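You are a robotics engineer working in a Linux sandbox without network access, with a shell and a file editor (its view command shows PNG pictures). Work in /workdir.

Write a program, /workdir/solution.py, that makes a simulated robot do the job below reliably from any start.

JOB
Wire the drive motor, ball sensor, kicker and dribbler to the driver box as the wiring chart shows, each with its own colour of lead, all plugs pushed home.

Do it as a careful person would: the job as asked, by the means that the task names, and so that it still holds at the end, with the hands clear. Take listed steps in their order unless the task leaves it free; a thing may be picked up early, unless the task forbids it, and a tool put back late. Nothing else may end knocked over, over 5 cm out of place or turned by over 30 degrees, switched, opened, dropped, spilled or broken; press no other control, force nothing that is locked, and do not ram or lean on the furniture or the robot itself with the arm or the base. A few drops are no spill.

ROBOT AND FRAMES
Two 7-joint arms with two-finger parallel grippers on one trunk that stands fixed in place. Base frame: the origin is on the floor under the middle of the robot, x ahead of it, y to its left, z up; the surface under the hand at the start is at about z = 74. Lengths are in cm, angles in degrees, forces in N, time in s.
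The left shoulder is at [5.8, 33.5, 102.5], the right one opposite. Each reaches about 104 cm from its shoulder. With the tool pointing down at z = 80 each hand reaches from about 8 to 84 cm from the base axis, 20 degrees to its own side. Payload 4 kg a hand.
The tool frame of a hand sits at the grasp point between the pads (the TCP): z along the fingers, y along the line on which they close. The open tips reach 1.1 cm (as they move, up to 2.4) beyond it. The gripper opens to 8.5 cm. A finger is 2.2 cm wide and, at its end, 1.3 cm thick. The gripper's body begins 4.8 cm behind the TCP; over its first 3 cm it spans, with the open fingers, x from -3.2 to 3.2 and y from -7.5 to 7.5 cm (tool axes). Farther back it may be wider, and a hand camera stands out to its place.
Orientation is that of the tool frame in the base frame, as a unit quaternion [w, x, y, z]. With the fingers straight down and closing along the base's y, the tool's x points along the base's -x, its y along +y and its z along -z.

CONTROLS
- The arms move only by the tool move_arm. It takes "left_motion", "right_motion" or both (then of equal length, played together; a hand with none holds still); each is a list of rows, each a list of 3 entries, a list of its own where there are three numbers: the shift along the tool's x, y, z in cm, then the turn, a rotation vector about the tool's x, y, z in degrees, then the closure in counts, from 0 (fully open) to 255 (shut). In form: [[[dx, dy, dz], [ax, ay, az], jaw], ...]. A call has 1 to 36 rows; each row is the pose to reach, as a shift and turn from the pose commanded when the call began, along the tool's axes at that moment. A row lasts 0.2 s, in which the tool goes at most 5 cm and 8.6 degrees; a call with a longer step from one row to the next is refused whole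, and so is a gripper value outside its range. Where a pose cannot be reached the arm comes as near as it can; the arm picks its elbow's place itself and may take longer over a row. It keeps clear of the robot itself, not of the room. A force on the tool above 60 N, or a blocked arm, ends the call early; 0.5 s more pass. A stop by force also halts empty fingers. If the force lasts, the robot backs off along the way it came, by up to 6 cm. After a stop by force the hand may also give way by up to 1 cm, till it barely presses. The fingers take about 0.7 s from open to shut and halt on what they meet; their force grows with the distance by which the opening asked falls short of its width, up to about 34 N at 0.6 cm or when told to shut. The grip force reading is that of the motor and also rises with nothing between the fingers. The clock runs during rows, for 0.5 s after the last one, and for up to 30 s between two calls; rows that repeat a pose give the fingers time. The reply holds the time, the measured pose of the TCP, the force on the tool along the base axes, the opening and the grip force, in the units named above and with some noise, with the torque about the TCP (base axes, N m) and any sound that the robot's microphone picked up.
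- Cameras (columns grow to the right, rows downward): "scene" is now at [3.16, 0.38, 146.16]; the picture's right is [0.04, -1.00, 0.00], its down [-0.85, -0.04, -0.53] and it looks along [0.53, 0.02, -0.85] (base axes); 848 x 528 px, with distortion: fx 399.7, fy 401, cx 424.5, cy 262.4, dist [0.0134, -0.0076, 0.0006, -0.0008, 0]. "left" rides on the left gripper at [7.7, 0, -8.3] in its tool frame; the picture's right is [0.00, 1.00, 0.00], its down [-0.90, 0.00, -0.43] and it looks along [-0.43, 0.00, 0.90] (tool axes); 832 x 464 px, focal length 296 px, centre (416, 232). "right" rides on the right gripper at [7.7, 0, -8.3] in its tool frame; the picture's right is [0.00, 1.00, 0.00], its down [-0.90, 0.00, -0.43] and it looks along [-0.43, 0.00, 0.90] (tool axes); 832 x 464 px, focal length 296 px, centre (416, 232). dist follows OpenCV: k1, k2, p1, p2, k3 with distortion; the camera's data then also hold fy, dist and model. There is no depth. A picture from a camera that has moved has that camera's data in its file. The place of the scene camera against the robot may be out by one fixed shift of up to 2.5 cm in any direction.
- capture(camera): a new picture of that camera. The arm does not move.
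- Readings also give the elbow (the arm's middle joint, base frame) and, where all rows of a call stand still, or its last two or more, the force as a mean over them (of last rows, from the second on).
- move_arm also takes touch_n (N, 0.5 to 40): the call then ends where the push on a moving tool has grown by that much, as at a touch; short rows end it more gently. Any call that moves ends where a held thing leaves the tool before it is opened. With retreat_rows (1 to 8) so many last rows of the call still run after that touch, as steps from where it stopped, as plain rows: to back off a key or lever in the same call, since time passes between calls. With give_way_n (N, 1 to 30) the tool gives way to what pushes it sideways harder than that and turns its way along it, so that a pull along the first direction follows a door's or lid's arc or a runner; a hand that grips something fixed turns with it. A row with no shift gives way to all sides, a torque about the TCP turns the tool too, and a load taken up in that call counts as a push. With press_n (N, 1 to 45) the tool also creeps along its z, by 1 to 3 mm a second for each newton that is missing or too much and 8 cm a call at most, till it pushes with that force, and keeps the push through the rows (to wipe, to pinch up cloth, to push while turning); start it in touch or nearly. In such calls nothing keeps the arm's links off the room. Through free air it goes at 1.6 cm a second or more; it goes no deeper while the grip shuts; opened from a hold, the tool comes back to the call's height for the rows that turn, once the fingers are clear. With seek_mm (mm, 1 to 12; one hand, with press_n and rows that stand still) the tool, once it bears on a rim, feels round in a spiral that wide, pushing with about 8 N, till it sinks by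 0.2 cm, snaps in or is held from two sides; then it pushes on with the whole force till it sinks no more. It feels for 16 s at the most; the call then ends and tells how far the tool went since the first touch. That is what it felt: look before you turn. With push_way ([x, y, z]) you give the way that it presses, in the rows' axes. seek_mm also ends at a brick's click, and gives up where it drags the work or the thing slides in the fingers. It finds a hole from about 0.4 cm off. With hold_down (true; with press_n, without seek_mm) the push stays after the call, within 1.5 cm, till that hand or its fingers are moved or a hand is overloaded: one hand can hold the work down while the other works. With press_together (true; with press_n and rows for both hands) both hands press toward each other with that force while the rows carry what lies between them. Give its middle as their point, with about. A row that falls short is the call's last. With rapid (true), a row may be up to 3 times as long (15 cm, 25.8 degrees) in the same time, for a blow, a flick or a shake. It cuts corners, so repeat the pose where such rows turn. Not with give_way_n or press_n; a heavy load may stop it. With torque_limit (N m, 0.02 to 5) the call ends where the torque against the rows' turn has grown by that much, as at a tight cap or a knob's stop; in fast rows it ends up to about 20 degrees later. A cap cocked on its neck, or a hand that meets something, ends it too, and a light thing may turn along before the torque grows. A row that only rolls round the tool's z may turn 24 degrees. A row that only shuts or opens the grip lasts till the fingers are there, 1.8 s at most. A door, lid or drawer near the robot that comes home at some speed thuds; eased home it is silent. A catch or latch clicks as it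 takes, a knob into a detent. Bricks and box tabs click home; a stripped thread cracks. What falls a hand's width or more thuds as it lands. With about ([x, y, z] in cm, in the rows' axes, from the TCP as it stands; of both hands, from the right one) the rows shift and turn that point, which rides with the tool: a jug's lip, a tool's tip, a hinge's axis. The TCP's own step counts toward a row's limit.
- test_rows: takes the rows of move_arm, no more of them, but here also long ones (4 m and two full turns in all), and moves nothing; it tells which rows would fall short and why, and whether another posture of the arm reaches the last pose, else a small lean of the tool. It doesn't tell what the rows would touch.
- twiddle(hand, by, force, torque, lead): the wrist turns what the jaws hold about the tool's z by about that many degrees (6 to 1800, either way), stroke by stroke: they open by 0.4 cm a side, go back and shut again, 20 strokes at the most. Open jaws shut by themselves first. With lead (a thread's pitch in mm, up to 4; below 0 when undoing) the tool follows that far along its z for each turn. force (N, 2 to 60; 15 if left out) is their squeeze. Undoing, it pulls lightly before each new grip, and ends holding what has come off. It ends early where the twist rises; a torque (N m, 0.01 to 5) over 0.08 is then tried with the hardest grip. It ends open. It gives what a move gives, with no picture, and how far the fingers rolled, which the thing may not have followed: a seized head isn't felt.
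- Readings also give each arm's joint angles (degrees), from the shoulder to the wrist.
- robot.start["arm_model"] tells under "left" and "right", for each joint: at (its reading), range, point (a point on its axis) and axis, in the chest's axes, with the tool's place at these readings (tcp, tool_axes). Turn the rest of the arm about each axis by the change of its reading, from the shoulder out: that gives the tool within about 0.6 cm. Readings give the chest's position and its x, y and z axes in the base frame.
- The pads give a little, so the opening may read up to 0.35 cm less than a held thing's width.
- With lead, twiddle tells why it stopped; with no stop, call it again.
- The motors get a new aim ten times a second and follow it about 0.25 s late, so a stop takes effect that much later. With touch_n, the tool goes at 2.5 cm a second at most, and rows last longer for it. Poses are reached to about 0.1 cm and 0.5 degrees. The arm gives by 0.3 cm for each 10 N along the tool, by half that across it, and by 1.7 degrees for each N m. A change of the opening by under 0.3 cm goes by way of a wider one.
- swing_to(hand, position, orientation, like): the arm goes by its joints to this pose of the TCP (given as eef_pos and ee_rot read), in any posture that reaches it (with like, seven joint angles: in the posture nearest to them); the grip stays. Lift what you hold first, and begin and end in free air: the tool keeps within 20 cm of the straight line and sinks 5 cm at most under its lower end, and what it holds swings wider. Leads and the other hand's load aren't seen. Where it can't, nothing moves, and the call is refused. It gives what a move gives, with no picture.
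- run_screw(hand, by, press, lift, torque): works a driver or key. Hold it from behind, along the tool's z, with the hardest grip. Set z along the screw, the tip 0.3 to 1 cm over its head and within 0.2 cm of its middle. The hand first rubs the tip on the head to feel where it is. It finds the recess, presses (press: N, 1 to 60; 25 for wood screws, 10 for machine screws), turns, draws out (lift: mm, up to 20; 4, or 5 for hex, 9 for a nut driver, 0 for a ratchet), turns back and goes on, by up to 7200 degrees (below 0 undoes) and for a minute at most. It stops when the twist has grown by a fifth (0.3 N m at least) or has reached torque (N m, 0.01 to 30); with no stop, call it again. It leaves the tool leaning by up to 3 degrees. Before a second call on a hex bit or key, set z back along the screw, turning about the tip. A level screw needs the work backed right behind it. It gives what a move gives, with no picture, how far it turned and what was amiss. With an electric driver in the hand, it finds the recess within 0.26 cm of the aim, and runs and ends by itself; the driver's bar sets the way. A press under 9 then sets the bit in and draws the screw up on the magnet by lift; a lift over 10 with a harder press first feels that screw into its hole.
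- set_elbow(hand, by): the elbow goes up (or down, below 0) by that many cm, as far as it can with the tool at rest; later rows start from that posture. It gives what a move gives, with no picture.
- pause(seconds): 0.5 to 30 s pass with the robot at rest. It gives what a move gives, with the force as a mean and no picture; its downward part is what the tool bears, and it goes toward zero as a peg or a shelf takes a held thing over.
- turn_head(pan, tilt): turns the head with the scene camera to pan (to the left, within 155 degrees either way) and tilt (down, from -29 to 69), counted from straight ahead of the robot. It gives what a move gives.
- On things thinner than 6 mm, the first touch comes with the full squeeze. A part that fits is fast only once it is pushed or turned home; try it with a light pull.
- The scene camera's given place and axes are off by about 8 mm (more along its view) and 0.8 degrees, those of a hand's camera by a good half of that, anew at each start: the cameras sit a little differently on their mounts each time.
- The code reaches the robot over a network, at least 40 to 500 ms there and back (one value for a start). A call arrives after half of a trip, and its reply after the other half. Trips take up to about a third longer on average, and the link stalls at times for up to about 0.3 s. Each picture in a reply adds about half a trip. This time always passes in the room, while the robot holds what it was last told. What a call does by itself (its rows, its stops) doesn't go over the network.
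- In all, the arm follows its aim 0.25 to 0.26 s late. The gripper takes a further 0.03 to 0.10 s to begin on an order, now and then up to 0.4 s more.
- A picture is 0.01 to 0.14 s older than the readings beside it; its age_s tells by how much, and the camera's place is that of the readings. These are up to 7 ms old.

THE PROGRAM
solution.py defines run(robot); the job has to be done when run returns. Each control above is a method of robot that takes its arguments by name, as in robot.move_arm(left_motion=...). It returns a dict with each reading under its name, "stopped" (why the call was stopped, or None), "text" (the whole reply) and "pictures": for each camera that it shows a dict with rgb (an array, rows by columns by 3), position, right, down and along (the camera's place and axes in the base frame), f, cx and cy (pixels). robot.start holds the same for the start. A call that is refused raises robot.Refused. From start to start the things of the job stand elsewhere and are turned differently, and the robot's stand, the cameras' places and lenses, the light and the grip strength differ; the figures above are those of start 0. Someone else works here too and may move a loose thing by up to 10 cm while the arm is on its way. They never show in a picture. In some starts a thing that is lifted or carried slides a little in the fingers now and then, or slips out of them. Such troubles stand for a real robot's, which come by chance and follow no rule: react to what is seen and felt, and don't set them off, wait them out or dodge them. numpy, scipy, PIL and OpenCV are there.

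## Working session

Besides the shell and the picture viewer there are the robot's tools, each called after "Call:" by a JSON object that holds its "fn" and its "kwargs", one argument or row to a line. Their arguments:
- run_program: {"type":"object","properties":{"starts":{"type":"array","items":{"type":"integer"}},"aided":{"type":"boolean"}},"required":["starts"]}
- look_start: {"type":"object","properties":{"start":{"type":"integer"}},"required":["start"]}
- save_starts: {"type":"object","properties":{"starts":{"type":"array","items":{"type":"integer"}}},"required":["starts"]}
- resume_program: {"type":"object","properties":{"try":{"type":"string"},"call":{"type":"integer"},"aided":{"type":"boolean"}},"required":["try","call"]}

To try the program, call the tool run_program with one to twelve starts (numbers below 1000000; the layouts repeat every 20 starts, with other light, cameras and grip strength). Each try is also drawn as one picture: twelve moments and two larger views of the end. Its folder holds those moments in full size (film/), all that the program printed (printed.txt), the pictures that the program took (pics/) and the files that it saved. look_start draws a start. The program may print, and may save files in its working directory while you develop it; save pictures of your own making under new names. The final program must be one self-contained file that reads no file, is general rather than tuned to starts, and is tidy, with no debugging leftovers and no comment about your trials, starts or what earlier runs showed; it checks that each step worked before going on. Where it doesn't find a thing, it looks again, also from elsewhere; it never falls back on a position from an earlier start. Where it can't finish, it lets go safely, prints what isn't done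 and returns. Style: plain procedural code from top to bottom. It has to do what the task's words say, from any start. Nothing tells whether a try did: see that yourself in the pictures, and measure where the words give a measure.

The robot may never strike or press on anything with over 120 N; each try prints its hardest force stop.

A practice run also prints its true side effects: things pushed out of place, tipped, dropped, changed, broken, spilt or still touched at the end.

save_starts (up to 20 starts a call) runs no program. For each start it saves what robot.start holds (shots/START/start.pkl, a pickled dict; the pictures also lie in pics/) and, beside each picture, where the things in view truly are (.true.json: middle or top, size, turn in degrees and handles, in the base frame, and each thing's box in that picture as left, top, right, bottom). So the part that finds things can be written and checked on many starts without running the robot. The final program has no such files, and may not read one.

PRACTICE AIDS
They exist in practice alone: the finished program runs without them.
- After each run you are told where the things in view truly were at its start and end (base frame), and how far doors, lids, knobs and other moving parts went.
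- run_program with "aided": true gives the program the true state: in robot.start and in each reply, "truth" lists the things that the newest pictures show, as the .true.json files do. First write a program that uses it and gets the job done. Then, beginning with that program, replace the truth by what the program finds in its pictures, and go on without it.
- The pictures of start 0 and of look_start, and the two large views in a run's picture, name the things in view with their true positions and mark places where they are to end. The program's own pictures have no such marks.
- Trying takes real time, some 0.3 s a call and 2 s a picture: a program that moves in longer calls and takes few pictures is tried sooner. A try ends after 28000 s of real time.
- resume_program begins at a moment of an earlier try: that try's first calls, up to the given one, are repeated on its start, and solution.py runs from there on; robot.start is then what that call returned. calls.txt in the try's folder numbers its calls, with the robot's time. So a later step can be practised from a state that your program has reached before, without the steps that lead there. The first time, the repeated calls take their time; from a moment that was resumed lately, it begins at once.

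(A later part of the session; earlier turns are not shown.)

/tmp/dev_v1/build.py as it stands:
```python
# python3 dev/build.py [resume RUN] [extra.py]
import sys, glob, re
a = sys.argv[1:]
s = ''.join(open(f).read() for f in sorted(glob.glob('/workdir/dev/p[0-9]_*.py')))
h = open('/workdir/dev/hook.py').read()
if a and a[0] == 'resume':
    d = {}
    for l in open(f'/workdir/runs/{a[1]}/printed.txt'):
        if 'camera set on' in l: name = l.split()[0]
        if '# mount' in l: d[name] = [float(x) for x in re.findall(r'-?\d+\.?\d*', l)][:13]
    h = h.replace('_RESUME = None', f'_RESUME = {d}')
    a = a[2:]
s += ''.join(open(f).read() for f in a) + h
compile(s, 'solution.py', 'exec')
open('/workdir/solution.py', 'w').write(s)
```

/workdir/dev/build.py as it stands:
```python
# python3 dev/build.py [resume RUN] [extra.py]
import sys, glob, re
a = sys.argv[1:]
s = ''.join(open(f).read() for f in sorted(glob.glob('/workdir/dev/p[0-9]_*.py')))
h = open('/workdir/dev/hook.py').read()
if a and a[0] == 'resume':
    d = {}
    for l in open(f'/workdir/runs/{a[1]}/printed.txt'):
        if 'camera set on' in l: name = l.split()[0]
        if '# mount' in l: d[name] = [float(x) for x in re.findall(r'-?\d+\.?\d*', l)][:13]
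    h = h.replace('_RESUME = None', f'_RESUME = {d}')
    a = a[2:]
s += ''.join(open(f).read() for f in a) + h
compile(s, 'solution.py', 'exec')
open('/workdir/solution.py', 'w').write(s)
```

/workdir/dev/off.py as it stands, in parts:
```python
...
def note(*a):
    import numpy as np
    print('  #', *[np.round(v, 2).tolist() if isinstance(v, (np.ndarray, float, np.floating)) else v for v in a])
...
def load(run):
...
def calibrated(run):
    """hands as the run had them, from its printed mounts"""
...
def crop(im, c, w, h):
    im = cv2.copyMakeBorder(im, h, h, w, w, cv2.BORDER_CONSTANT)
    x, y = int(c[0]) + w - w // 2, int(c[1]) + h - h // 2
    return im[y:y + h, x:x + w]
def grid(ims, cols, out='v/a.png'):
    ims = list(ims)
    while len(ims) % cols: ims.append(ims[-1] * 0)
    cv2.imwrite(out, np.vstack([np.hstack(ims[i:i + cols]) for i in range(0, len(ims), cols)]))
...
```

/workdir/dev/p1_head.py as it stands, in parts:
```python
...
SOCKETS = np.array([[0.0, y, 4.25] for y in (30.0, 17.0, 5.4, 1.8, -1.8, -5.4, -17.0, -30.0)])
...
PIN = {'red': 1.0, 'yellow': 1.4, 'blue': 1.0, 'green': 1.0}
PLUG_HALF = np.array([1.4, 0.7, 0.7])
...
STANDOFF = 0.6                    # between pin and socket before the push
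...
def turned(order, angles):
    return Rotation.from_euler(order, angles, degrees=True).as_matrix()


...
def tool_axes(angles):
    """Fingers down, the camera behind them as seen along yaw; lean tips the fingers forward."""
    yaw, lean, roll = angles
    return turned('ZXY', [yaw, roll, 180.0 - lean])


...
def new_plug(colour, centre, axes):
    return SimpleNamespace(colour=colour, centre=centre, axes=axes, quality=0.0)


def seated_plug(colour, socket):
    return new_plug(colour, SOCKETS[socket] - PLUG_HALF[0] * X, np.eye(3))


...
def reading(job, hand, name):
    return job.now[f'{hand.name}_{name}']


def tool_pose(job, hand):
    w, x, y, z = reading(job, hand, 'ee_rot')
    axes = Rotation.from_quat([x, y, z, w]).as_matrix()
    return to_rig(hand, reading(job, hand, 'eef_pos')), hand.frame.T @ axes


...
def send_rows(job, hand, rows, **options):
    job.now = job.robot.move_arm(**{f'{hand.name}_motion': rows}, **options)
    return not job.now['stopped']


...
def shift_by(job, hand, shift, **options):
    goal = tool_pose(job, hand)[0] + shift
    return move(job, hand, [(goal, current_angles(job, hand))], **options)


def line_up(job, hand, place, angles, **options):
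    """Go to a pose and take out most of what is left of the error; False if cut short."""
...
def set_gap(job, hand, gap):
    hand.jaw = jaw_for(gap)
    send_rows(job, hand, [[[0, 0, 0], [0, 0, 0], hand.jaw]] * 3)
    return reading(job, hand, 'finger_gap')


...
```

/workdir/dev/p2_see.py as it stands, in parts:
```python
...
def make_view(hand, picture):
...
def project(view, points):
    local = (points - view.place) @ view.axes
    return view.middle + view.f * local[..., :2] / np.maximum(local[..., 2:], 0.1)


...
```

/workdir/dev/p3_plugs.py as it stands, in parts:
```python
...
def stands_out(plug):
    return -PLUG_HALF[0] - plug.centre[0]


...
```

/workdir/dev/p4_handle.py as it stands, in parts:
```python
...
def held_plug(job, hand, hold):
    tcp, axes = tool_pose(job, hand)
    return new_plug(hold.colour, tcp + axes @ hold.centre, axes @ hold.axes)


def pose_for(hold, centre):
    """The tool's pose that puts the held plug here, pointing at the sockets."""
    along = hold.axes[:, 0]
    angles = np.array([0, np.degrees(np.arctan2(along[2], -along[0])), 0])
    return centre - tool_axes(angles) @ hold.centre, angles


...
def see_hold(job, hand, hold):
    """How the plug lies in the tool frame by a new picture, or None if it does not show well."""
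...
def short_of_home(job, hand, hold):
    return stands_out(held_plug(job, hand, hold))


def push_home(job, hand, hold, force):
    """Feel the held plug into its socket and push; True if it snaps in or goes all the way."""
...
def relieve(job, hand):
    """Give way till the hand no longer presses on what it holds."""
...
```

```bash
cd /workdir; cat dev/calls.py; python3 - <<'E'
import pickle
start,log=pickle.load(open('runs/013_start1/log.pkl','rb'))
for n in (83,84,89,94,211):
    name,kw,r=log[n-1]
    print(n,name,{k:v for k,v in kw.items() if 'motion' not in k}); print(r['text'][:900]); print()
E
grep -h -E "^plug_in|pushed|heard" runs/013_start*/printed.txt | cut -c1-70 | awk '/^plug_in/{c=$2; printf "\n%s %s %s:",$2,$5,$7} /pushed/{printf " %s",$3} /heard/{printf " [%s]",$4}' | grep yellow
```

```text
exec(open('/workdir/dev/off.py').read())
run,a,b=sys.argv[1],int(sys.argv[2]),int(sys.argv[3])
start,log,pics=load(run)
for n,(name,kw,r) in enumerate(log,1):
    if not a<=n<=b: continue
    if isinstance(r,str) or name=='capture': print(n,name); continue
    h='left' if 'left_motion' in kw or kw.get('hand')=='left' else 'right'
    if name=='pause': h=sys.argv[4] if len(sys.argv)>4 else h
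    rows=kw.get(h+'_motion',[]); hand=new_hand(h,1,start)
    ang=tool_angles(tool_pose(SimpleNamespace(now=r),hand)[1])
    print(n,name,h[0],r['time'],len(rows),np.round(rows[-1][0],2) if rows else '',rows[-1][2] if rows else '',{k:v for k,v in kw.items() if 'motion' not in k and k not in('hand','like','orientation','position')},r[h+'_eef_pos'],ang.round(1),r.get(h+'_mean force',r[h+'_force']),r[h+'_finger_gap'],(r['stopped'] or '')[:30], 'SNAP' if 'snap' in r['text'] else '')
83 move_arm {'touch_n': 3}
time: 173.2
left_eef_pos: [40.0, 49.97, 109.96]
left_ee_rot: [0.001, -0.001, 1.0, 0.002]
left_force: [0.9, 0.4, 0.4]
left_torque: [-0.03, 0.01, 0.0]
left_finger_gap: 8.52
left_finger_force: 0.1
left_joint angles: [-78.6, 36.1, -94.8, 85.2, -143.5, -96.7, -12.5]
left_elbow: [9.69, 56.95, 136.44]
right_eef_pos: [60.45, -10.49, 80.35]
right_ee_rot: [0.078, 0.0, 0.997, -0.002]
right_force: [-0.3, 0.0, -0.5]
right_torque: [0.0, -0.01, 0.01]
right_finger_gap: 1.42
right_finger_force: 41.9
right_joint angles: [-5.9, 65.2, -65.0, 82.5, -110.5, -67.7, -69.1]
right_elbow: [43.56, -37.9, 120.68]
right joints allow a turn about the tool's z of: [140.0, -240.0]
chest position: [0.0, -0.01, 102.48]
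chest axes: [[1.0, 0.0, 0.0], [0.0, 1.0, 0.0], [0.0, 0.0, 1.0]]
head pan, tilt: [-6.0, 55.2]

84 move_arm {'press_n': 18, 'seek_mm': 5, 'push_way': [-0.9878324966089996, -0.0005902918228825373, 0.15552044945535182]}
time: 176.7
left_eef_pos: [39.99, 49.97, 109.96]
left_ee_rot: [0.001, -0.001, 1.0, 0.002]
left_force: [0.0, 0.4, -0.1]
left_mean force: [0.17, 0.05, 0.1]
left_torque: [0.01, 0.0, -0.02]
left_finger_gap: 8.52
left_finger_force: 0.1
left_joint angles: [-78.6, 36.1, -94.8, 85.1, -143.5, -96.7, -12.5]
left_elbow: [9.69, 56.95, 136.44]
right_eef_pos: [61.75, -10.39, 80.53]
right_ee_rot: [0.057, 0.001, 0.998, -0.005]
right_force: [-1.0, 0.1, 0.6]
right_mean force: [-7.42, -0.92, 2.22]
right_torque: [-0.03, -0.09, 0.0]
right_finger_gap: 1.42
right_finger_force: 42.0
right_joint angles: [-4.6, 66.8, -65.1, 76.2, -113.4, -71.2, -64.1]
right_elbow: [43.98, -36.95, 119.68]
right joints allow a turn about the tool's z of: [140.0, -240.0]
the right tool went since the first touch: [0.56, 0.03, 0.11]
chest position: [0.0, -0.01, 102.48]
chest axes: [[1.0, 0.0, 0.0], [0.0, 1.0, 0.0], [0.0, 0.0, 1.0]]
h

89 move_arm {'press_n': 22, 'seek_mm': 5, 'push_way': [-0.9872048003129925, 0.0009309807447714735, 0.1594547444067968]}
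time: 199.8
left_eef_pos: [39.99, 49.95, 109.98]
left_ee_rot: [0.001, -0.001, 1.0, 0.002]
left_force: [0.1, 0.1, -0.7]
left_mean force: [0.03, 0.06, -0.02]
left_torque: [0.0, -0.03, 0.0]
left_finger_gap: 8.52
left_finger_force: 0.0
left_joint angles: [-78.6, 36.1, -94.8, 85.2, -143.5, -96.7, -12.5]
left_elbow: [9.41, 56.96, 136.87]
right_eef_pos: [61.83, -10.39, 80.57]
right_ee_rot: [0.048, 0.007, 0.999, 0.004]
right_force: [-8.0, -8.6, -4.0]
right_mean force: [-7.78, 0.09, 0.58]
right_torque: [-0.19, 0.15, -0.2]
right_finger_gap: 1.42
right_finger_force: 41.8
right_joint angles: [-4.6, 66.1, -63.4, 75.2, -116.4, -70.0, -62.4]
right_elbow: [44.01, -36.96, 120.06]
right joints allow a turn about the tool's z of: [140.0, -240.0]
the right tool went since the first touch: [0.41, 0.01, 0.17]
chest position: [-0.01, -0.03, 102.48]
chest axes: [[1.0, 0.0, 0.0001], [0.0, 1.0, 0.0002], [-0.0001,

94 move_arm {'press_n': 26, 'seek_mm': 5, 'push_way': [-0.9927927623465845, 0.0027311449257184767, 0.11981265325345568]}
time: 208.4
left_eef_pos: [40.0, 49.96, 109.96]
left_ee_rot: [0.001, -0.001, 1.0, 0.002]
left_force: [-0.2, -0.5, 0.1]
left_mean force: [-0.01, 0.13, -0.09]
left_torque: [0.01, 0.01, 0.01]
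left_finger_gap: 8.52
left_finger_force: 0.0
left_joint angles: [-78.6, 36.1, -94.8, 85.1, -143.6, -96.7, -12.5]
left_elbow: [9.81, 57.12, 136.86]
right_eef_pos: [61.85, -10.35, 80.7]
right_ee_rot: [0.028, 0.001, 1.0, -0.008]
right_force: [-2.0, -0.1, 1.5]
right_mean force: [-10.3, -1.43, 2.75]
right_torque: [-0.01, -0.12, -0.01]
right_finger_gap: 1.42
right_finger_force: 41.9
right_joint angles: [-2.9, 66.7, -62.6, 71.3, -118.7, -73.3, -59.1]
right_elbow: [44.26, -35.8, 119.79]
right joints allow a turn about the tool's z of: [150.0, -240.0]
the right tool went since the first touch: [0.89, 0.03, 0.23]
chest position: [0.0, -0.01, 102.48]
chest axes: [[1.0, 0.0, 0.0], [0.0, 1.0, 0.0], [0.0, 0.0, 1.0]]

211 move_arm {'press_n': 18, 'seek_mm': 5, 'push_way': [-0.9997328885214514, 0.00705264255753848, -0.022009358044057604]}
time: 483.5
left_eef_pos: [39.99, 49.98, 109.96]
left_ee_rot: [0.001, -0.001, 1.0, 0.002]
left_force: [-0.1, -0.1, -0.3]
left_mean force: [-0.09, 0.06, -0.06]
left_torque: [-0.02, -0.01, -0.01]
left_finger_gap: 8.52
left_finger_force: 0.1
left_joint angles: [-78.6, 35.9, -94.6, 85.1, -143.7, -96.6, -12.3]
left_elbow: [9.86, 57.14, 136.73]
right_eef_pos: [62.33, -21.99, 80.7]
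right_ee_rot: [-0.059, 0.003, 0.998, -0.001]
right_force: [-1.5, -0.7, 0.5]
right_mean force: [-9.63, 0.21, 2.18]
right_torque: [-0.01, -0.06, -0.05]
right_finger_gap: 1.38
right_finger_force: 41.7
right_joint angles: [-15.4, 73.8, -73.9, 65.4, -116.4, -87.5, -46.1]
right_elbow: [44.32, -44.63, 114.89]
right joints allow a turn about the tool's z of: [160.0, -220.0]
the right tool went since the first touch: [0.76, 0.0, 0.17]
chest position: [0.0, -0.01, 102.48]
chest axes: [[1.0, 0.0, 0.0], [0.0, 1.0, 0.0], [0.0, 0.

yellow left 5: 0.51 0.43 0.32
yellow left 1: [snap] -0.07
yellow left 5: [snap] 0.12
yellow right 5: 0.35 0.29 0.35
yellow right 5: 0.43 0.39 0.44
yellow right 5: 0.34 0.4 0.37
yellow right 5: 0.44 0.4 0.4
yellow right 5: 0.35 0.35 0.31
yellow right 5: 0.43 0.38 0.41
yellow right 5: 0.47 0.41 0.4
yellow right 5: 0.56 0.39 [snap] -0.02
yellow right 1: 0.43 0.48 0.46
yellow right 1: 0.52 0.41 0.4
yellow right 1: 0.52 0.44 0.46
yellow right 1: 0.43 0.36 0.35
yellow right 1: 0.38 0.24 0.25
yellow right 1: 0.45 0.36 0.32
yellow right 1: 0.44 0.49 0.31
yellow right 1: 0.35 0.41 0.45
yellow right 1: 0.47 0.42 0.46
yellow right 1: 0.44 0.38 0.36
yellow right 1: 0.46 0.46 0.4
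yellow right 1: 0.37 0.39 0.28
yellow right 1: 0.38 0.39 0.35
yellow right 1: 0.33 0.39 0.35
yellow right 1: [snap] -0.03
yellow right 5: 0.21 0.39 [snap] -0.03
yellow right 5: [snap] 0.07
yellow left 1: 0.45 0.38 0.39
yellow right 5: 0.29 [snap] -0.08
yellow right 1: [snap] -0.03
yellow right 5: [snap] -0.02
yellow left 1: [snap] 0.05
```

```bash
cd /workdir; ls shots | head -30; python3 - <<'E'
import json,glob
f=sorted(glob.glob('shots/1/**/*.true.json',recursive=True))
print(f)
d=json.load(open(f[0]))
for t in (d if isinstance(d,list) else d.get('things',d)): print(t)
E
cat dev/pics.py; grep -n "# pic" runs/013_start1/printed.txt | sed -n 14,30p
```

```text
0
1
10
11
12
13
14
15
16
17
18
19
2
3
4
5
6
7
8
9
['shots/1/pics/000_left.true.json', 'shots/1/pics/000_right.true.json', 'shots/1/pics/000_scene.true.json']
{'name': 'red lead', 'centre': [38.9, 20.9, 74.3], 'corners': [[33.7, 28.4, 74.2], [41.1, 10.3, 74.7], [45.8, 12.6, 74.7], [36.2, 29.9, 74.2]], 'top_z': 74.7, 'box': [366, 78, 507, 172]}
{'name': 'red plug', 'centre': [42.1, 8.4, 74.7], 'size': [1.4, 1.4, 4.8], 'yaw': 124.0, 'tilt': 90, 'foot_top_z': [74.0, 75.4], 'box': [338, 137, 368, 155]}
{'name': 'red plug', 'centre': [46.8, 10.6, 74.7], 'size': [1.4, 1.4, 4.8], 'yaw': 72.0, 'tilt': 90, 'foot_top_z': [74.0, 75.4], 'box': [357, 170, 385, 186]}
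{'name': 'yellow lead', 'centre': [41.2, -17.5, 74.3], 'corners': [[35.5, -24.3, 74.2], [39.1, -26.0, 74.2], [48.0, -9.5, 74.7], [43.4, -6.5, 74.7]], 'top_z': 74.7, 'box': [104, 94, 252, 186]}
{'name': 'yellow plug', 'centre': [44.4, -4.3, 74.7], 'size': [1.4, 1.4, 5.2], 'yaw': 3.0, 'tilt': 90, 'foot_top_z': [74.0, 75.4], 'box': [251, 153, 287, 170]}
{'name': 'yellow plug', 'centre': [48.7, -7.2, 74.7], 'size': [1.4, 1.4, 5.2], 'yaw': -105.0, 'tilt': 90, 'foot_top_z': [74.0, 75.4], 'box': [238, 183, 273, 197]}
{'name': 'blue lead', 'centre': [61.0, 21.7, 74.3], 'corners': [[57.6, 11.9, 74.7], [62.6, 10.6, 74.7], [63.1, 30.3, 74.2], [59.4, 30.9, 74.2]], 'top_z': 74.7, 'box': [377, 241, 496, 272]}
{'name': 'blue plug', 'centre': [57.1, 9.8, 74.7], 'size': [1.4, 1.4, 4.8], 'yaw': 80.0, 'tilt': 90, 'foot_top_z': [74.0, 75.4], 'box': [356, 232, 384, 245]}
{'name': 'blue plug', 'centre': [62.1, 8.5, 74.7], 'size': [1.4, 1.4, 4.8], 'yaw': 87.0, 'tilt': 90, 'foot_top_z': [74.0, 75.4], 'box': [350, 258, 377, 270]}
{'name': 'green lead', 'centre': [42.6, -31.0, 74.4], 'corners': [[39.7, -39.2, 74.2], [43.9, -39.5, 74.2], [47.0, -21.3, 74.7], [39.7, -19.7, 74.8]], 'top_z': 74.8, 'box': [19, 121, 159, 180]}
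{'name': 'green plug', 'centre': [39.6, -17.5, 74.7], 'size': [1.4, 1.4, 4.8], 'yaw': -86.0, 'tilt': 89, 'foot_top_z': [74.0, 75.5], 'box': [151, 123, 186, 135]}
{'name': 'green plug', 'centre': [47.3, -19.2, 74.7], 'size': [1.4, 1.4, 4.8], 'yaw': -96.0, 'tilt': 90, 'foot_top_z': [74.0, 75.4], 'box': [159, 175, 193, 187]}
exec(open('/workdir/dev/off.py').read())
run=sys.argv[1]
start,log,pics=load(run)
ims=[]
for k in sys.argv[2:]:
    im=pics[int(k)].pic['rgb'][::-1,::-1,::-1].copy()
    cv2.putText(im,k,(5,20),0,.7,(255,0,255),2)
    ims.append(im)
grid(ims,2 if len(ims)>1 else 1)
16:  # pic 13 call 53
19:  # pic 14 call 57
23:  # pic 15 call 61
25:  # pic 16 call 63
26:  # pic 17 call 66
38:  # pic 18 call 70
44:  # pic 19 call 81
48:  # pic 20 call 86
51:  # pic 21 call 91
56:  # pic 22 call 103
58:  # pic 23 call 105
59:  # pic 24 call 108
71:  # pic 25 call 111
77:  # pic 26 call 122
81:  # pic 27 call 127
85:  # pic 28 call 133
90:  # pic 29 call 145
```

```bash
cd /workdir; cat > /tmp/t11.py <<'E'
exec(open('/workdir/dev/off.py').read())
hands,log,pics=calibrated('013_start1')
ims=[]
for k,pt in ((18,[-13.8+0.4-1.5,-1.4,0.7]),(19,SOCKETS[5]-X),(20,SOCKETS[5]-X),(21,SOCKETS[5]-X)):
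    v=make_view(hands[pics[k].cam],pics[k].pic)
    c=project(v,np.array(pt,float))
    im=crop(pics[k].pic['rgb'][...,::-1],c,150,130)[::-1,::-1]
    ims.append(cv2.resize(im,None,fx=4,fy=4,interpolation=cv2.INTER_CUBIC))
grid(ims,2)
E
python3 /tmp/t11.py
```

```text
(no output)
```

View /workdir/v/a.png

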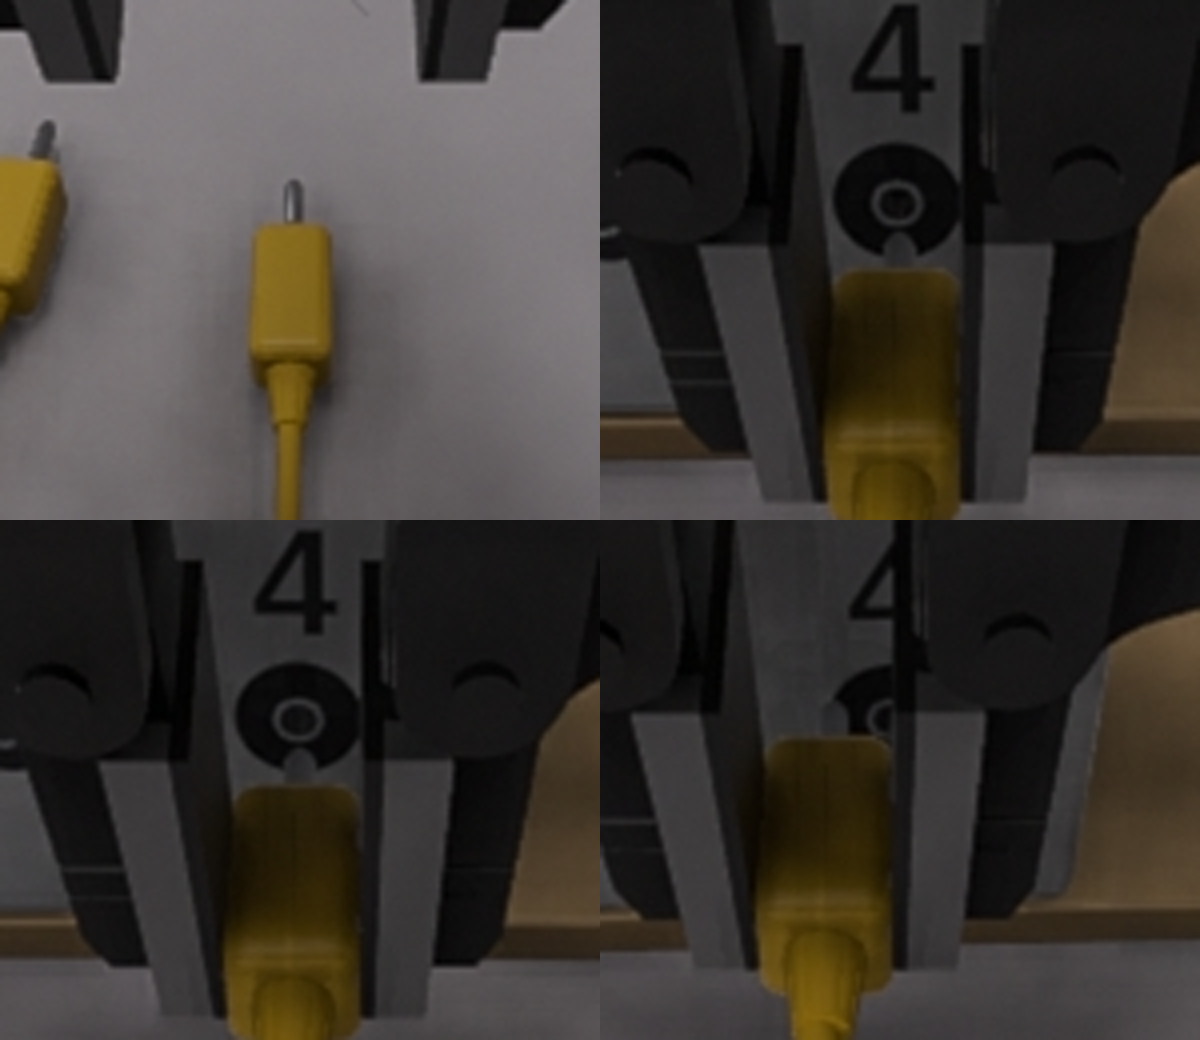

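```bash
cd /workdir; cat > /tmp/x1.py <<'E'

def state(job, hand, hold, socket, label):
    p = held_plug(job, hand, hold)
    f = np.array(job.now.get(f'{hand.name}_mean force', reading(job, hand, 'force'))) @ hand.frame
    t = np.array(reading(job, hand, 'torque')) @ hand.frame
    arm = (p.centre + PLUG_HALF[0] * X - tool_pose(job, hand)[0]) / 100
    note(label, 'out', stands_out(p), 'yz', (p.centre - SOCKETS[socket])[1:], 'ypr', Rotation.from_matrix(p.axes).as_euler('ZYX', degrees=True), 'F', f, 'T', t - np.cross(arm, f), 'SNAP' if 'snap' in job.now['text'] else '')
    return f

def wire(job):
    hand = job.hands[1]; hand.jaw = 255; socket = 5
    hold = new_plug('yellow', np.array([-0.27, 0, 2.1]), tool_axes((0, 9.2, 0)).T)
    for dy, dz, dlean in ((0, 0, 0), (0, 0, 2), (0, 0, -2), (0, 0.08, 0), (0, -0.08, 0)):
        standoff = seated_plug(hold.colour, socket).centre - (PIN[hold.colour] + STANDOFF) * X
        shift_by(job, hand, (standoff[0] - held_plug(job, hand, hold).centre[0]) * X, step=0.3)
        hold = see_hold(job, hand, hold) or hold
        place, angles = pose_for(hold, standoff + [0, dy, dz])
        angles = angles + [0, dlean, 0]
        place = standoff + [0, dy, dz] + 2.1 * X - tool_axes(angles) @ (hold.centre + 2.1 * hold.axes[:, 0])
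        line_up(job, hand, place, angles)
        note('TRY', dy, dz, dlean)
        way = X @ tool_pose(job, hand)[1]
        for step in [0.5] + [0.15] * 16:
            send_rows(job, hand, [[(step * way).tolist(), [0, 0, 0], 255]] * 4)
            f = state(job, hand, hold, socket, 'push')
            if np.linalg.norm(f) > 28 or 'snap' in job.now['text']:
                break
        see_hold(job, hand, hold)
    set_gap(job, hand, 2.4); shift_by(job, hand, 8 * Z)
E
python3 dev/build.py resume 013_start1 /tmp/x1.py
```

```text
(no output)
```

Call:
{"fn": "resume_program", "kwargs": {
  "try": "013_start1",
  "call": 83
}}

```text
start 1: the program ran to its end; ended at 320 s after 110 calls; force stops 0; side effects: none; picture: runs/014_start1/film.png
truly, at the start (base frame, cm): red lead middle [38.9, 20.9, 74.3]; red plug middle [42.1, 8.4, 74.7], turned 124.0 degrees; red plug middle [46.8, 10.6, 74.7], turned 72.0 degrees; yellow lead middle [41.2, -17.5, 74.3]; yellow plug middle [44.4, -4.3, 74.7], turned 3.0 degrees; yellow plug middle [48.7, -7.2, 74.7], turned -105.0 degrees; blue lead middle [61.0, 21.7, 74.3]; blue plug middle [57.1, 9.8, 74.7], turned 80.0 degrees; blue plug middle [62.1, 8.5, 74.7], turned 87.0 degrees; green lead middle [42.6, -31.0, 74.4]; green plug middle [39.6, -17.5, 74.7], turned -86.0 degrees; green plug middle [47.3, -19.2, 74.7], turned -96.0 degrees
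truly, at the end (base frame, cm): red lead middle [38.9, 20.9, 74.3]; red plug middle [42.1, 8.4, 74.7], turned 124.0 degrees; red plug middle [46.8, 10.6, 74.7], turned 72.0 degrees; yellow lead middle [46.3, -15.7, 74.7]; yellow plug middle [44.9, -1.3, 74.7], turned -28.0 degrees; yellow plug middle [61.6, -10.8, 74.7], turned -94.0 degrees; blue lead middle [61.0, 21.7, 74.3]; blue plug middle [57.1, 9.8, 74.7], turned 80.0 degrees; blue plug middle [62.1, 8.5, 74.7], turned 87.0 degrees; green lead middle [42.6, -31.1, 74.3]; green plug middle [41.6, -18.0, 74.7], turned -109.0 degrees; green plug middle [47.3, -19.2, 74.7], turned 147.0 degrees
r [-0.3, 0.6, -0.22] F [-4.8, 0.14, 1.74] T [-0.03, -0.02, -0.0] 
  # push out 0.57 yz [0.03, 0.18] ypr [-0.19, 0.71, -0.22] F [-6.29, -0.17, 2.24] T [0.0, -0.04, -0.01] 
  # push out 0.56 yz [0.03, 0.17] ypr [-0.18, 0.6, 0.01] F [-10.92, -1.85, 4.32] T [-0.02, -0.08, -0.02] 
  # push out 0.53 yz [0.03, 0.17] ypr [-0.3, 0.71, -0.1] F [-12.95, -3.08, 5.22] T [0.03, -0.08, -0.05] 
  # push out 0.5 yz [0.03, 0.15] ypr [-0.18, 0.71, -0.11] F [-14.89, -3.54, 5.79] T [-0.04, -0.13, -0.04] 
  # push out 0.46 yz [0.04, 0.16] ypr [-0.31, 0.83, -0.22] F [-17.14, -4.93, 6.46] T [-0.02, -0.11, -0.04] 
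  # push out 0.41 yz [0.04, 0.16] ypr [-0.2, 0.94, -0.34] F [-19.31, -5.31, 7.09] T [-0.0, -0.13, -0.06] 
  # push out 0.39 yz [0.04, 0.16] ypr [-0.08, 1.06, -0.23] F [-20.59, -4.27, 7.29] T [0.0, -0.11, 0.01] 
  # push out 0.35 yz [0.02, 0.15] ypr [-0.2, 1.17, -0.34] F [-22.77, -5.95, 8.1] T [-0.01, -0.16, -0.02] 
  # pic 7 call 86
  # hold [-0.24, 0.0, 2.19] 5.11 0.98 was [-0.25, -0.0, 2.21] 5.18
  # pic 8 call 88
  # hold [-0.19, 0.0, 2.1] 6.97 0.96 was [-0.25, -0.0, 2.21] 5.18
  # TRY 0 -0.08 0
  # push out 1.61 yz [0.01, -0.08] ypr [0.16, -0.14, -0.01] F [0.21, 0.09, -0.32] T [0.01, -0.0, -0.0] 
  # push out 1.48 yz [-0.02, -0.07] ypr [0.16, -0.02, -0.01] F [0.01, -0.41, -0.22] T [0.02, -0.01, -0.01] 
  # push out 1.36 yz [0.01, -0.17] ypr [0.16, -0.02, -0.01] F [-0.95, -0.32, 0.06] T [0.05, 0.01, 0.05] 
  # push out 1.34 yz [0.04, -0.14] ypr [0.04, 0.21, -0.11] F [-4.54, -1.04, 0.36] T [0.0, -0.01, -0.02] 
  # push out 1.32 yz [0.06, -0.14] ypr [0.04, 0.21, -0.11] F [-6.8, -2.06, 1.4] T [-0.01, 0.02, -0.05] 
  # push out 1.32 yz [0.07, -0.14] ypr [0.04, 0.44, -0.23] F [-8.72, -2.66, 1.97] T [-0.02, 0.02, -0.09] 
  # push out 1.32 yz [0.08, -0.13] ypr [0.15, 0.67, -0.24] F [-12.68, -3.51, 3.13] T [0.03, -0.03, -0.01] 
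  # push out 1.31 yz [0.08, -0.13] ypr [0.14, 0.79, -0.35] F [-14.81, -3.35, 3.59] T [0.01, -0.02, 0.02] 
  # push out 1.31 yz [0.08, -0.12] ypr [0.26, 1.02, -0.24] F [-18.77, -4.03, 4.65] T [-0.05, -0.04, -0.03] 
  # push out 1.3 yz [0.09, -0.12] ypr [0.25, 1.13, -0.35] F [-20.93, -3.95, 4.92] T [-0.01, -0.03, -0.06] 
  # push out 1.28 yz [0.07, -0.1] ypr [0.25, 1.36, -0.35] F [-24.02, -5.02, 5.73] T [-0.03, -0.01, -0.05] 
  # push out 1.27 yz [0.08, -0.1] ypr [0.25, 1.36, -0.35] F [-26.88, -5.34, 7.9] T [0.01, -0.04, -0.06] 
  # pic 9 call 104
  # hold [-0.2, 0.0, 2.21] 6.42 1.0 was [-0.19, 0.0, 2.1] 6.97
All eight plugs are home.
  # wall 171 cpu 4
```

```bash
cd /workdir; cut -c1-150 runs/014_start1/printed.txt | head -80
```

```text
  # pic 0 call 3
  # hold [-0.3, 0.0, 2.17] 8.23 0.98 was [-0.27, 0.0, 2.1] 9.2
  # TRY 0 0 0
  # push out 1.48 yz [0.07, 0.05] ypr [-0.06, 0.21, 0.01] F [0.17, -0.1, -0.11] T [-0.01, 0.0, 0.01] 
  # push out 1.29 yz [0.05, 0.06] ypr [-0.06, 0.21, 0.01] F [0.06, 0.05, -0.06] T [-0.02, 0.02, 0.01] 
  # push out 1.13 yz [0.03, 0.05] ypr [-0.06, 0.21, 0.01] F [0.17, -0.34, -0.26] T [0.01, 0.02, -0.02] 
  # push out 0.99 yz [-0.0, 0.11] ypr [0.05, 0.21, 0.0] F [-1.07, -0.28, 0.21] T [-0.01, -0.01, 0.01] 
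  # push out 0.86 yz [0.01, 0.1] ypr [0.05, 0.32, 0.0] F [-2.65, -0.06, 0.31] T [-0.01, 0.02, 0.0] 
  # push out 0.79 yz [0.01, 0.09] ypr [0.05, 0.32, 0.0] F [-3.94, -0.23, 1.76] T [0.0, -0.03, -0.05] 
  # push out 0.63 yz [-0.01, 0.1] ypr [0.04, 0.09, -0.11] F [-3.38, -0.31, 0.23] T [0.01, -0.06, -0.0] 
  # push out 0.53 yz [-0.01, 0.08] ypr [0.04, 0.09, -0.11] F [-3.48, -0.3, 0.41] T [-0.0, -0.02, -0.03] 
  # push out 0.51 yz [-0.01, 0.09] ypr [0.16, 0.21, -0.12] F [-5.94, -1.07, 1.43] T [-0.01, -0.04, 0.0] 
  # push out 0.46 yz [-0.01, 0.09] ypr [0.16, 0.44, -0.12] F [-7.52, -1.07, 1.88] T [-0.02, -0.04, 0.0] 
  # push out 0.42 yz [-0.01, 0.09] ypr [0.04, 0.55, -0.11] F [-9.52, -1.7, 2.85] T [-0.0, -0.02, -0.04] 
  # push out 0.39 yz [0.01, 0.07] ypr [0.15, 0.55, -0.24] F [-11.53, -1.87, 3.32] T [0.05, -0.05, -0.0] 
  # push out 0.34 yz [0.01, 0.08] ypr [0.02, 0.78, -0.34] F [-13.88, -3.17, 3.97] T [0.02, -0.09, -0.01] 
  # push out 0.24 yz [0.03, 0.08] ypr [0.02, 0.78, -0.34] F [-16.17, -3.84, 5.9] T [-0.01, -0.13, -0.05] 
  # push out 0.19 yz [0.01, 0.08] ypr [0.02, 0.67, -0.34] F [-16.69, -4.25, 5.75] T [0.02, -0.18, -0.01] 
  # 21 heard: snap
  # push out -0.07 yz [0.01, 0.07] ypr [0.14, 0.67, -0.35] F [-13.81, -3.56, 3.51] T [0.02, -0.11, -0.04] SNAP
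  # pic 1 call 22
  # hold [-0.26, -0.0, 2.24] 4.93 1.0 was [-0.3, 0.0, 2.17] 8.23
  # 23 heard: pop
  # pic 2 call 24
  # hold [-0.28, 0.0, 2.19] 6.89 0.98 was [-0.3, 0.0, 2.17] 8.23
  # TRY 0 0 2
  # push out 1.52 yz [0.05, -0.14] ypr [0.04, -1.83, -0.11] F [0.29, -0.1, -0.13] T [-0.01, 0.04, 0.03] 
  # push out 1.38 yz [0.04, -0.14] ypr [0.04, -1.83, -0.11] F [0.08, -0.26, 0.0] T [-0.0, -0.01, 0.01] 
  # push out 1.26 yz [0.01, -0.09] ypr [0.04, -1.83, -0.11] F [0.32, 0.13, -0.06] T [0.02, 0.03, -0.01] 
  # push out 1.12 yz [0.01, -0.07] ypr [0.04, -1.83, -0.11] F [-2.35, -0.34, 0.78] T [-0.02, -0.02, -0.01] 
  # push out 0.92 yz [0.0, 0.04] ypr [0.05, -1.95, -0.11] F [-1.92, 0.23, 1.69] T [-0.04, -0.04, 0.04] 
  # push out 0.85 yz [0.0, 0.02] ypr [0.04, -1.83, -0.11] F [-3.09, 0.06, 2.75] T [0.02, -0.04, -0.01] 
  # push out 0.68 yz [-0.01, 0.01] ypr [0.04, -1.83, -0.11] F [-3.05, 0.21, 2.71] T [0.02, -0.03, 0.03] 
  # push out 0.53 yz [0.01, 0.02] ypr [0.04, -1.83, -0.11] F [-3.68, 0.01, 2.56] T [-0.01, -0.04, -0.01] 
  # push out 0.49 yz [0.01, 0.02] ypr [0.15, -1.6, -0.24] F [-5.59, -0.85, 3.46] T [0.01, -0.03, -0.01] 
  # push out 0.46 yz [0.0, 0.04] ypr [0.15, -1.49, -0.24] F [-7.48, -0.82, 3.84] T [-0.03, -0.06, -0.02] 
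  # push out 0.41 yz [0.0, 0.03] ypr [0.15, -1.49, -0.24] F [-9.44, -1.35, 4.52] T [0.01, -0.08, -0.0] 
  # push out 0.35 yz [0.0, 0.03] ypr [0.27, -1.38, -0.25] F [-11.41, -1.54, 5.09] T [-0.02, -0.08, -0.02] 
  # push out 0.31 yz [0.01, 0.03] ypr [0.15, -1.26, -0.35] F [-12.29, -3.23, 5.12] T [0.03, -0.1, -0.0] 
  # push out 0.07 yz [0.0, 0.03] ypr [0.15, -1.38, -0.24] F [-13.17, -2.08, 5.02] T [0.01, -0.16, 0.01] 
  # 40 heard: snap
  # push out -0.1 yz [0.02, 0.0] ypr [0.03, -1.38, -0.34] F [-12.14, -3.08, 5.18] T [-0.0, -0.14, -0.03] SNAP
  # pic 3 call 41
  # hold [-0.25, 0.0, 2.2] 5.07 0.98 was [-0.28, 0.0, 2.19] 6.89
  # 42 heard: pop
  # pic 4 call 43
  # hold [-0.26, 0.0, 2.19] 6.8 0.98 was [-0.28, 0.0, 2.19] 6.89
  # TRY 0 0 -2
  # push out 1.53 yz [-0.03, 0.15] ypr [0.07, 1.75, 0.23] F [-0.11, 0.07, -0.26] T [-0.0, 0.0, 0.03] 
  # push out 1.33 yz [0.07, 0.07] ypr [0.07, 1.75, 0.23] F [-0.26, 0.46, -0.15] T [-0.03, -0.02, -0.03] 
  # push out 1.17 yz [0.06, 0.1] ypr [0.07, 1.75, 0.23] F [0.08, -0.3, -0.21] T [-0.02, 0.03, 0.01] 
  # push out 1.14 yz [0.06, 0.11] ypr [0.07, 1.87, 0.23] F [-2.26, -0.54, 0.65] T [-0.02, -0.03, 0.02] 
  # push out 0.91 yz [0.02, 0.2] ypr [-0.17, 1.75, 0.12] F [-1.66, -1.89, 2.28] T [-0.05, -0.05, -0.04] 
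  # push out 0.87 yz [0.02, 0.17] ypr [-0.18, 1.98, 0.01] F [-4.18, -2.71, 2.96] T [0.02, -0.05, -0.02] 
  # push out 0.84 yz [0.02, 0.17] ypr [-0.18, 1.98, 0.01] F [-4.74, -2.61, 3.07] T [0.02, -0.04, -0.05] 
  # push out 0.66 yz [0.01, 0.17] ypr [-0.18, 1.98, 0.01] F [-4.96, -2.63, 2.73] T [-0.0, -0.06, -0.0] 
  # push out 0.57 yz [0.01, 0.16] ypr [-0.18, 1.98, 0.01] F [-5.24, -2.8, 3.05] T [-0.03, -0.11, -0.01] 
  # push out 0.57 yz [0.01, 0.16] ypr [-0.18, 2.33, 0.01] F [-9.23, -3.61, 4.09] T [-0.02, -0.12, -0.01] 
  # push out 0.56 yz [0.02, 0.17] ypr [-0.18, 2.44, 0.01] F [-11.25, -3.99, 4.48] T [0.02, -0.04, -0.06] 
  # push out 0.54 yz [0.01, 0.17] ypr [-0.07, 2.44, -0.11] F [-13.3, -4.11, 5.25] T [0.04, -0.08, -0.03] 
  # push out 0.49 yz [0.02, 0.18] ypr [0.04, 2.67, -0.11] F [-16.3, -4.55, 6.11] T [0.01, -0.08, -0.06] 
  # push out 0.45 yz [0.02, 0.19] ypr [0.03, 2.78, -0.23] F [-18.24, -5.03, 6.88] T [0.02, -0.07, -0.04] 
  # push out 0.4 yz [0.01, 0.21] ypr [-0.09, 2.9, -0.34] F [-20.93, -6.24, 7.23] T [-0.0, -0.14, -0.04] 
  # push out 0.36 yz [0.02, 0.21] ypr [0.14, 3.01, -0.23] F [-22.68, -5.71, 7.7] T [-0.04, -0.17, -0.05] 
  # push out 0.35 yz [0.02, 0.19] ypr [0.13, 3.13, -0.35] F [-24.48, -5.95, 8.32] T [-0.01, -0.17, -0.04] 
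  # pic 5 call 63
  # hold [-0.27, 0.0, 2.19] 5.76 1.0 was [-0.26, 0.0, 2.19] 6.8
  # pic 6 call 65
  # hold [-0.25, -0.0, 2.21] 5.18 0.98 was [-0.26, 0.0, 2.19] 6.8
  # TRY 0 0.08 0
  # push out 1.63 yz [-0.05, 0.13] ypr [-0.3, 0.37, -0.21] F [-0.01, 0.1, -0.3] T [-0.01, -0.01, -0.02] 
  # push out 1.41 yz [0.02, 0.13] ypr [-0.3, 0.37, -0.21] F [-0.03, 0.22, -0.09] T [0.01, -0.01, 0.01] 
  # push out 1.26 yz [0.02, 0.05] ypr [-0.3, 0.37, -0.21] F [0.16, -0.29, 0.11] T [0.02, -0.01, 0.05] 
  # push out 1.14 yz [-0.02, 0.08] ypr [-0.3, 0.37, -0.21] F [-0.41, 0.15, -0.03] T [0.01, 0.0, 0.04] 
  # push out 1.0 yz [0.05, 0.17] ypr [-0.3, 0.25, -0.21] F [-1.41, 0.12, 1.94] T [-0.01, -0.04, 0.03] 
  # push out 0.94 yz [0.02, 0.16] ypr [-0.3, 0.37, -0.21] F [-2.55, 0.09, 3.02] T [-0.0, -0.04, -0.01] 
  # push out 0.84 yz [0.03, 0.17] ypr [-0.31, 0.48, -0.33] F [-4.33, -1.42, 2.84] T [0.03, -0.04, 0.02] 
  # push out 0.8 yz [0.02, 0.17] ypr [-0.19, 0.6, -0.22] F [-5.6, -0.17, 3.74] T [-0.02, -0.04, 0.01] 
  # push out 0.58 yz [0.03, 0.17] ypr [-0.3, 0.6, -0.22] F [-4.8, 0.14, 1.74] T [-0.03, -0.02, -0.0] 
  # push out 0.57 yz [0.03, 0.18] ypr [-0.19, 0.71, -0.22] F [-6.29, -0.17, 2.24] T [0.0, -0.04, -0.01] 
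```

```bash
cd /workdir; cat > /tmp/x1.py <<'E'

def state(job, hand, hold, socket, label):
    p = held_plug(job, hand, hold)
    f = np.array(job.now.get(f'{hand.name}_mean force', reading(job, hand, 'force'))) @ hand.frame
    t = np.array(reading(job, hand, 'torque')) @ hand.frame
    arm = (p.centre + PLUG_HALF[0] * X - tool_pose(job, hand)[0]) / 100
    note(label, job.now['time'], 'out', stands_out(p), 'yz', (p.centre - SOCKETS[socket])[1:], 'ypr', Rotation.from_matrix(p.axes).as_euler('ZYX', degrees=True), 'F', f, 'T', t - np.cross(arm, f), 'SNAP' if 'snap' in job.now['text'] else '')
    return f

def snapped(job): return 'snap' in job.now['text']

def seek(job, hand, hold, socket, force=18):
    shift_by(job, hand, (STANDOFF - 0.1) * X, step=0.1, touch_n=3)
    push_home(job, hand, hold, force)
    state(job, hand, hold, socket, 'seek')
    return snapped(job)

def loop(job, hand, hold, socket, nose=0):
    want = tool_axes(pose_for(hold, np.zeros(3))[1] + [0, nose, 0])
    f = np.zeros(3); push = 0
    for k in range(14):
        axes = tool_pose(job, hand)[1]
        turn = Rotation.from_matrix(axes.T @ want).as_rotvec(degrees=True)
        shift = push * X + 0.035 * f * [0, 1, 1]
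        send_rows(job, hand, [[(shift @ axes).tolist(), turn.tolist(), 255]] * 3, about=(hold.centre + 1.6 * hold.axes[:, 0]).tolist())
        f = state(job, hand, hold, socket, '   loop')
        push = 0.25 * (f[0] > -20)
        if snapped(job): return True

def wiggle(job, hand, hold, socket, **options):
    want = tool_axes(pose_for(hold, np.zeros(3))[1])
    axes = tool_pose(job, hand)[1]
    rows = []
    for k in range(24):
        a = 2 * np.pi * k / 12
        goal = turned('ZY', [1.5 * np.sin(a) * min(k / 6, 1), -1 + 2 * np.cos(a)]) @ want
        rows.append([[0, 0, 0], Rotation.from_matrix(axes.T @ goal).as_rotvec(degrees=True).tolist(), 255])
    send_rows(job, hand, rows, about=(hold.centre + 1.6 * hold.axes[:, 0]).tolist(), press_n=18, push_way=(X @ axes).tolist(), **options)
    state(job, hand, hold, socket, 'wiggle')
    return snapped(job)

def giving(job, hand, hold, socket):
    way = X @ tool_pose(job, hand)[1]
    out = short_of_home(job, hand, hold)
    send_rows(job, hand, [[(s * way).tolist(), [0, 0, 0], 255] for s in np.arange(0.15, out + 0.9, 0.15)], give_way_n=1)
    state(job, hand, hold, socket, 'giving')
    return snapped(job)

def wire(job):
    hand = job.hands[1]; hand.jaw = 255; socket = 5
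    hold = new_plug('yellow', np.array([-0.27, 0, 2.1]), tool_axes((0, 9.2, 0)).T)
    for name in ['nose', 'seek loop', 'seek wiggle', 'seek wiggle give', 'giving', 'loop', 'seek giving', 'seek8 loop'] * 2:
        standoff = seated_plug(hold.colour, socket).centre - (PIN[hold.colour] + STANDOFF) * X
        shift_by(job, hand, (standoff[0] - held_plug(job, hand, hold).centre[0]) * X, step=0.3)
        hold = see_hold(job, hand, hold) or hold
        place, angles = pose_for(hold, standoff)
        angles = angles + [0, 3 * (name == 'nose'), 0]
        place = standoff + 2.1 * X - tool_axes(angles) @ (hold.centre + 2.1 * hold.axes[:, 0])
        line_up(job, hand, place, angles)
        note('TRY', name)
        done = False
        try:
            if name == 'nose' or 'seek' in name: done = seek(job, hand, hold, socket, 8 if 'seek8' in name else 18)
            if not done and 'loop' in name:
                if name == 'loop': shift_by(job, hand, 1.2 * X, step=0.15, touch_n=4)
                done = loop(job, hand, hold, socket)
            if not done and 'wiggle' in name: done = wiggle(job, hand, hold, socket, **(dict(give_way_n=1) if 'give' in name else {}))
            if not done and 'giving' in name: done = giving(job, hand, hold, socket)
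        except job.robot.Refused: pass
        note('RESULT', name, done)
        if done:
            relieve(job, hand); set_gap(job, hand, 2.2)
            hold = new_plug('yellow', np.array([-0.2, 0, 2.0]), tool_axes((0, 10, 0)).T)
            line_up(job, hand, *pose_for(hold, seated_plug('yellow', socket).centre))
            set_gap(job, hand, 1.55); set_gap(job, hand, 0)
    set_gap(job, hand, 2.4); shift_by(job, hand, 8 * Z)
E
python3 dev/build.py resume 013_start1 /tmp/x1.py
```

```text
(no output)
```

Call:
{"fn": "resume_program", "kwargs": {
  "try": "013_start1",
  "call": 83
}}

```text
start 1: the program ran to its end; ended at 500 s after 209 calls; force stops 0; side effects: none; picture: runs/015_start1/film.png
truly, at the start (base frame, cm): red lead middle [38.9, 20.9, 74.3]; red plug middle [42.1, 8.4, 74.7], turned 124.0 degrees; red plug middle [46.8, 10.6, 74.7], turned 72.0 degrees; yellow lead middle [41.2, -17.5, 74.3]; yellow plug middle [44.4, -4.3, 74.7], turned 3.0 degrees; yellow plug middle [48.7, -7.2, 74.7], turned -105.0 degrees; blue lead middle [61.0, 21.7, 74.3]; blue plug middle [57.1, 9.8, 74.7], turned 80.0 degrees; blue plug middle [62.1, 8.5, 74.7], turned 87.0 degrees; green lead middle [42.6, -31.0, 74.4]; green plug middle [39.6, -17.5, 74.7], turned -86.0 degrees; green plug middle [47.3, -19.2, 74.7], turned -96.0 degrees
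truly, at the end (base frame, cm): red lead middle [38.9, 20.9, 74.3]; red plug middle [42.1, 8.4, 74.7], turned 124.0 degrees; red plug middle [46.8, 10.6, 74.7], turned 72.0 degrees; yellow lead middle [47.2, -14.7, 75.5]; yellow plug middle [45.0, -1.1, 74.7], turned -29.0 degrees; yellow plug middle [62.7, -10.4, 78.3], turned 146.0 degrees; blue lead middle [61.0, 21.7, 74.3]; blue plug middle [57.1, 9.8, 74.7], turned 80.0 degrees; blue plug middle [62.1, 8.5, 74.7], turned 87.0 degrees; green lead middle [42.9, -31.1, 74.3]; green plug middle [42.4, -18.0, 74.7], turned -132.0 degrees; green plug middle [47.3, -19.1, 74.7], turned 151.0 degrees
21, 0.0, 2.01] 9.16 0.83 was [-0.2, 0.0, 2.0] 10.0
  # TRY loop
  #    loop 428.3 out 1.03 yz [0.01, 0.04] ypr [-0.05, 0.1, 0.12] F [-2.62, 0.24, 0.56] T [-0.02, -0.01, -0.03] 
  #    loop 429.5 out 0.73 yz [0.01, 0.03] ypr [-0.05, 0.1, 0.12] F [-3.31, 0.25, 0.75] T [0.02, -0.0, 0.03] 
  #    loop 430.8 out 0.6 yz [-0.01, 0.03] ypr [0.35, -0.13, -0.6] F [-5.24, -1.47, 1.85] T [-0.01, -0.06, 0.02] 
  #    loop 432.0 out 0.52 yz [0.0, 0.05] ypr [-0.05, 0.44, 0.12] F [-8.4, -0.6, 1.26] T [-0.02, 0.01, 0.0] 
  #    loop 433.2 out 0.44 yz [0.01, 0.02] ypr [0.15, 0.1, -0.12] F [-9.91, -1.35, 0.97] T [-0.01, -0.01, 0.02] 
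  # 166 heard: snap
  #    loop 434.5 out 0.12 yz [0.01, 0.03] ypr [-0.28, -0.24, 0.14] F [-8.86, -0.1, 0.6] T [-0.03, -0.02, 0.0] SNAP
  # RESULT loop True
  # 173 heard: pop
  # pic 14 call 174
  # hold [-0.19, -0.0, 2.05] 7.74 0.98 was [-0.2, 0.0, 2.0] 10.0
  # TRY seek giving
  # stopped 177 stopped in row 3 (right hand): it sank and bears again, or is held from two sides; the commanded pose is now t
  # pushed 0.34 [-0.8, 1.5, -1.6]  it sank and bears again, or is held from two sides; the com
  # seek 450.9 out 0.34 yz [0.01, 0.1] ypr [0.18, 1.43, 0.22] F [-7.45, -0.7, 2.4] T [-0.01, -0.16, 0.0] 
  # 178 heard: snap
  # giving 453.1 out -0.06 yz [0.05, 0.05] ypr [-1.31, 0.4, 0.32] F [-14.1, 0.39, -1.5] T [-0.04, -0.08, 0.02] SNAP
  # RESULT seek giving True
  # 186 heard: pop
  # pic 15 call 187
  # hold [-0.18, 0.0, 2.05] 8.46 0.92 was [-0.2, 0.0, 2.0] 10.0
  # TRY seek8 loop
  # stopped 190 stopped in row 3 (right hand): it sank and bears again, or is held from two sides; the commanded pose is now t
  # pushed 0.4 [-0.2, -0.7, 0.8]  it sank and bears again, or is held from two sides; the com
  # seek 474.2 out 0.4 yz [0.0, 0.03] ypr [0.17, 0.31, 0.11] F [-6.88, 0.27, 2.16] T [-0.04, -0.18, -0.02] 
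  #    loop 475.4 out 0.4 yz [0.0, 0.02] ypr [0.17, 0.31, 0.11] F [-0.56, -0.33, 0.07] T [0.03, 0.01, -0.02] 
  #    loop 476.7 out 0.4 yz [-0.0, 0.01] ypr [0.16, 0.08, -0.01] F [-5.76, -1.18, 1.72] T [-0.02, -0.03, -0.02] 
  #    loop 477.9 out 0.4 yz [0.02, 0.01] ypr [-0.31, 0.08, -0.2] F [-9.03, -1.55, 2.42] T [0.0, -0.07, -0.0] 
  #    loop 479.2 out 0.11 yz [0.0, 0.0] ypr [0.4, 0.08, 0.09] F [-10.43, -1.87, 3.09] T [0.02, -0.07, 0.01] 
  # 195 heard: snap
  #    loop 480.4 out 0.02 yz [0.02, 0.01] ypr [0.05, 0.2, -0.0] F [-10.18, -0.6, 0.17] T [0.02, -0.06, -0.01] SNAP
  # RESULT seek8 loop True
All eight plugs are home.
  # wall 496 cpu 6
```

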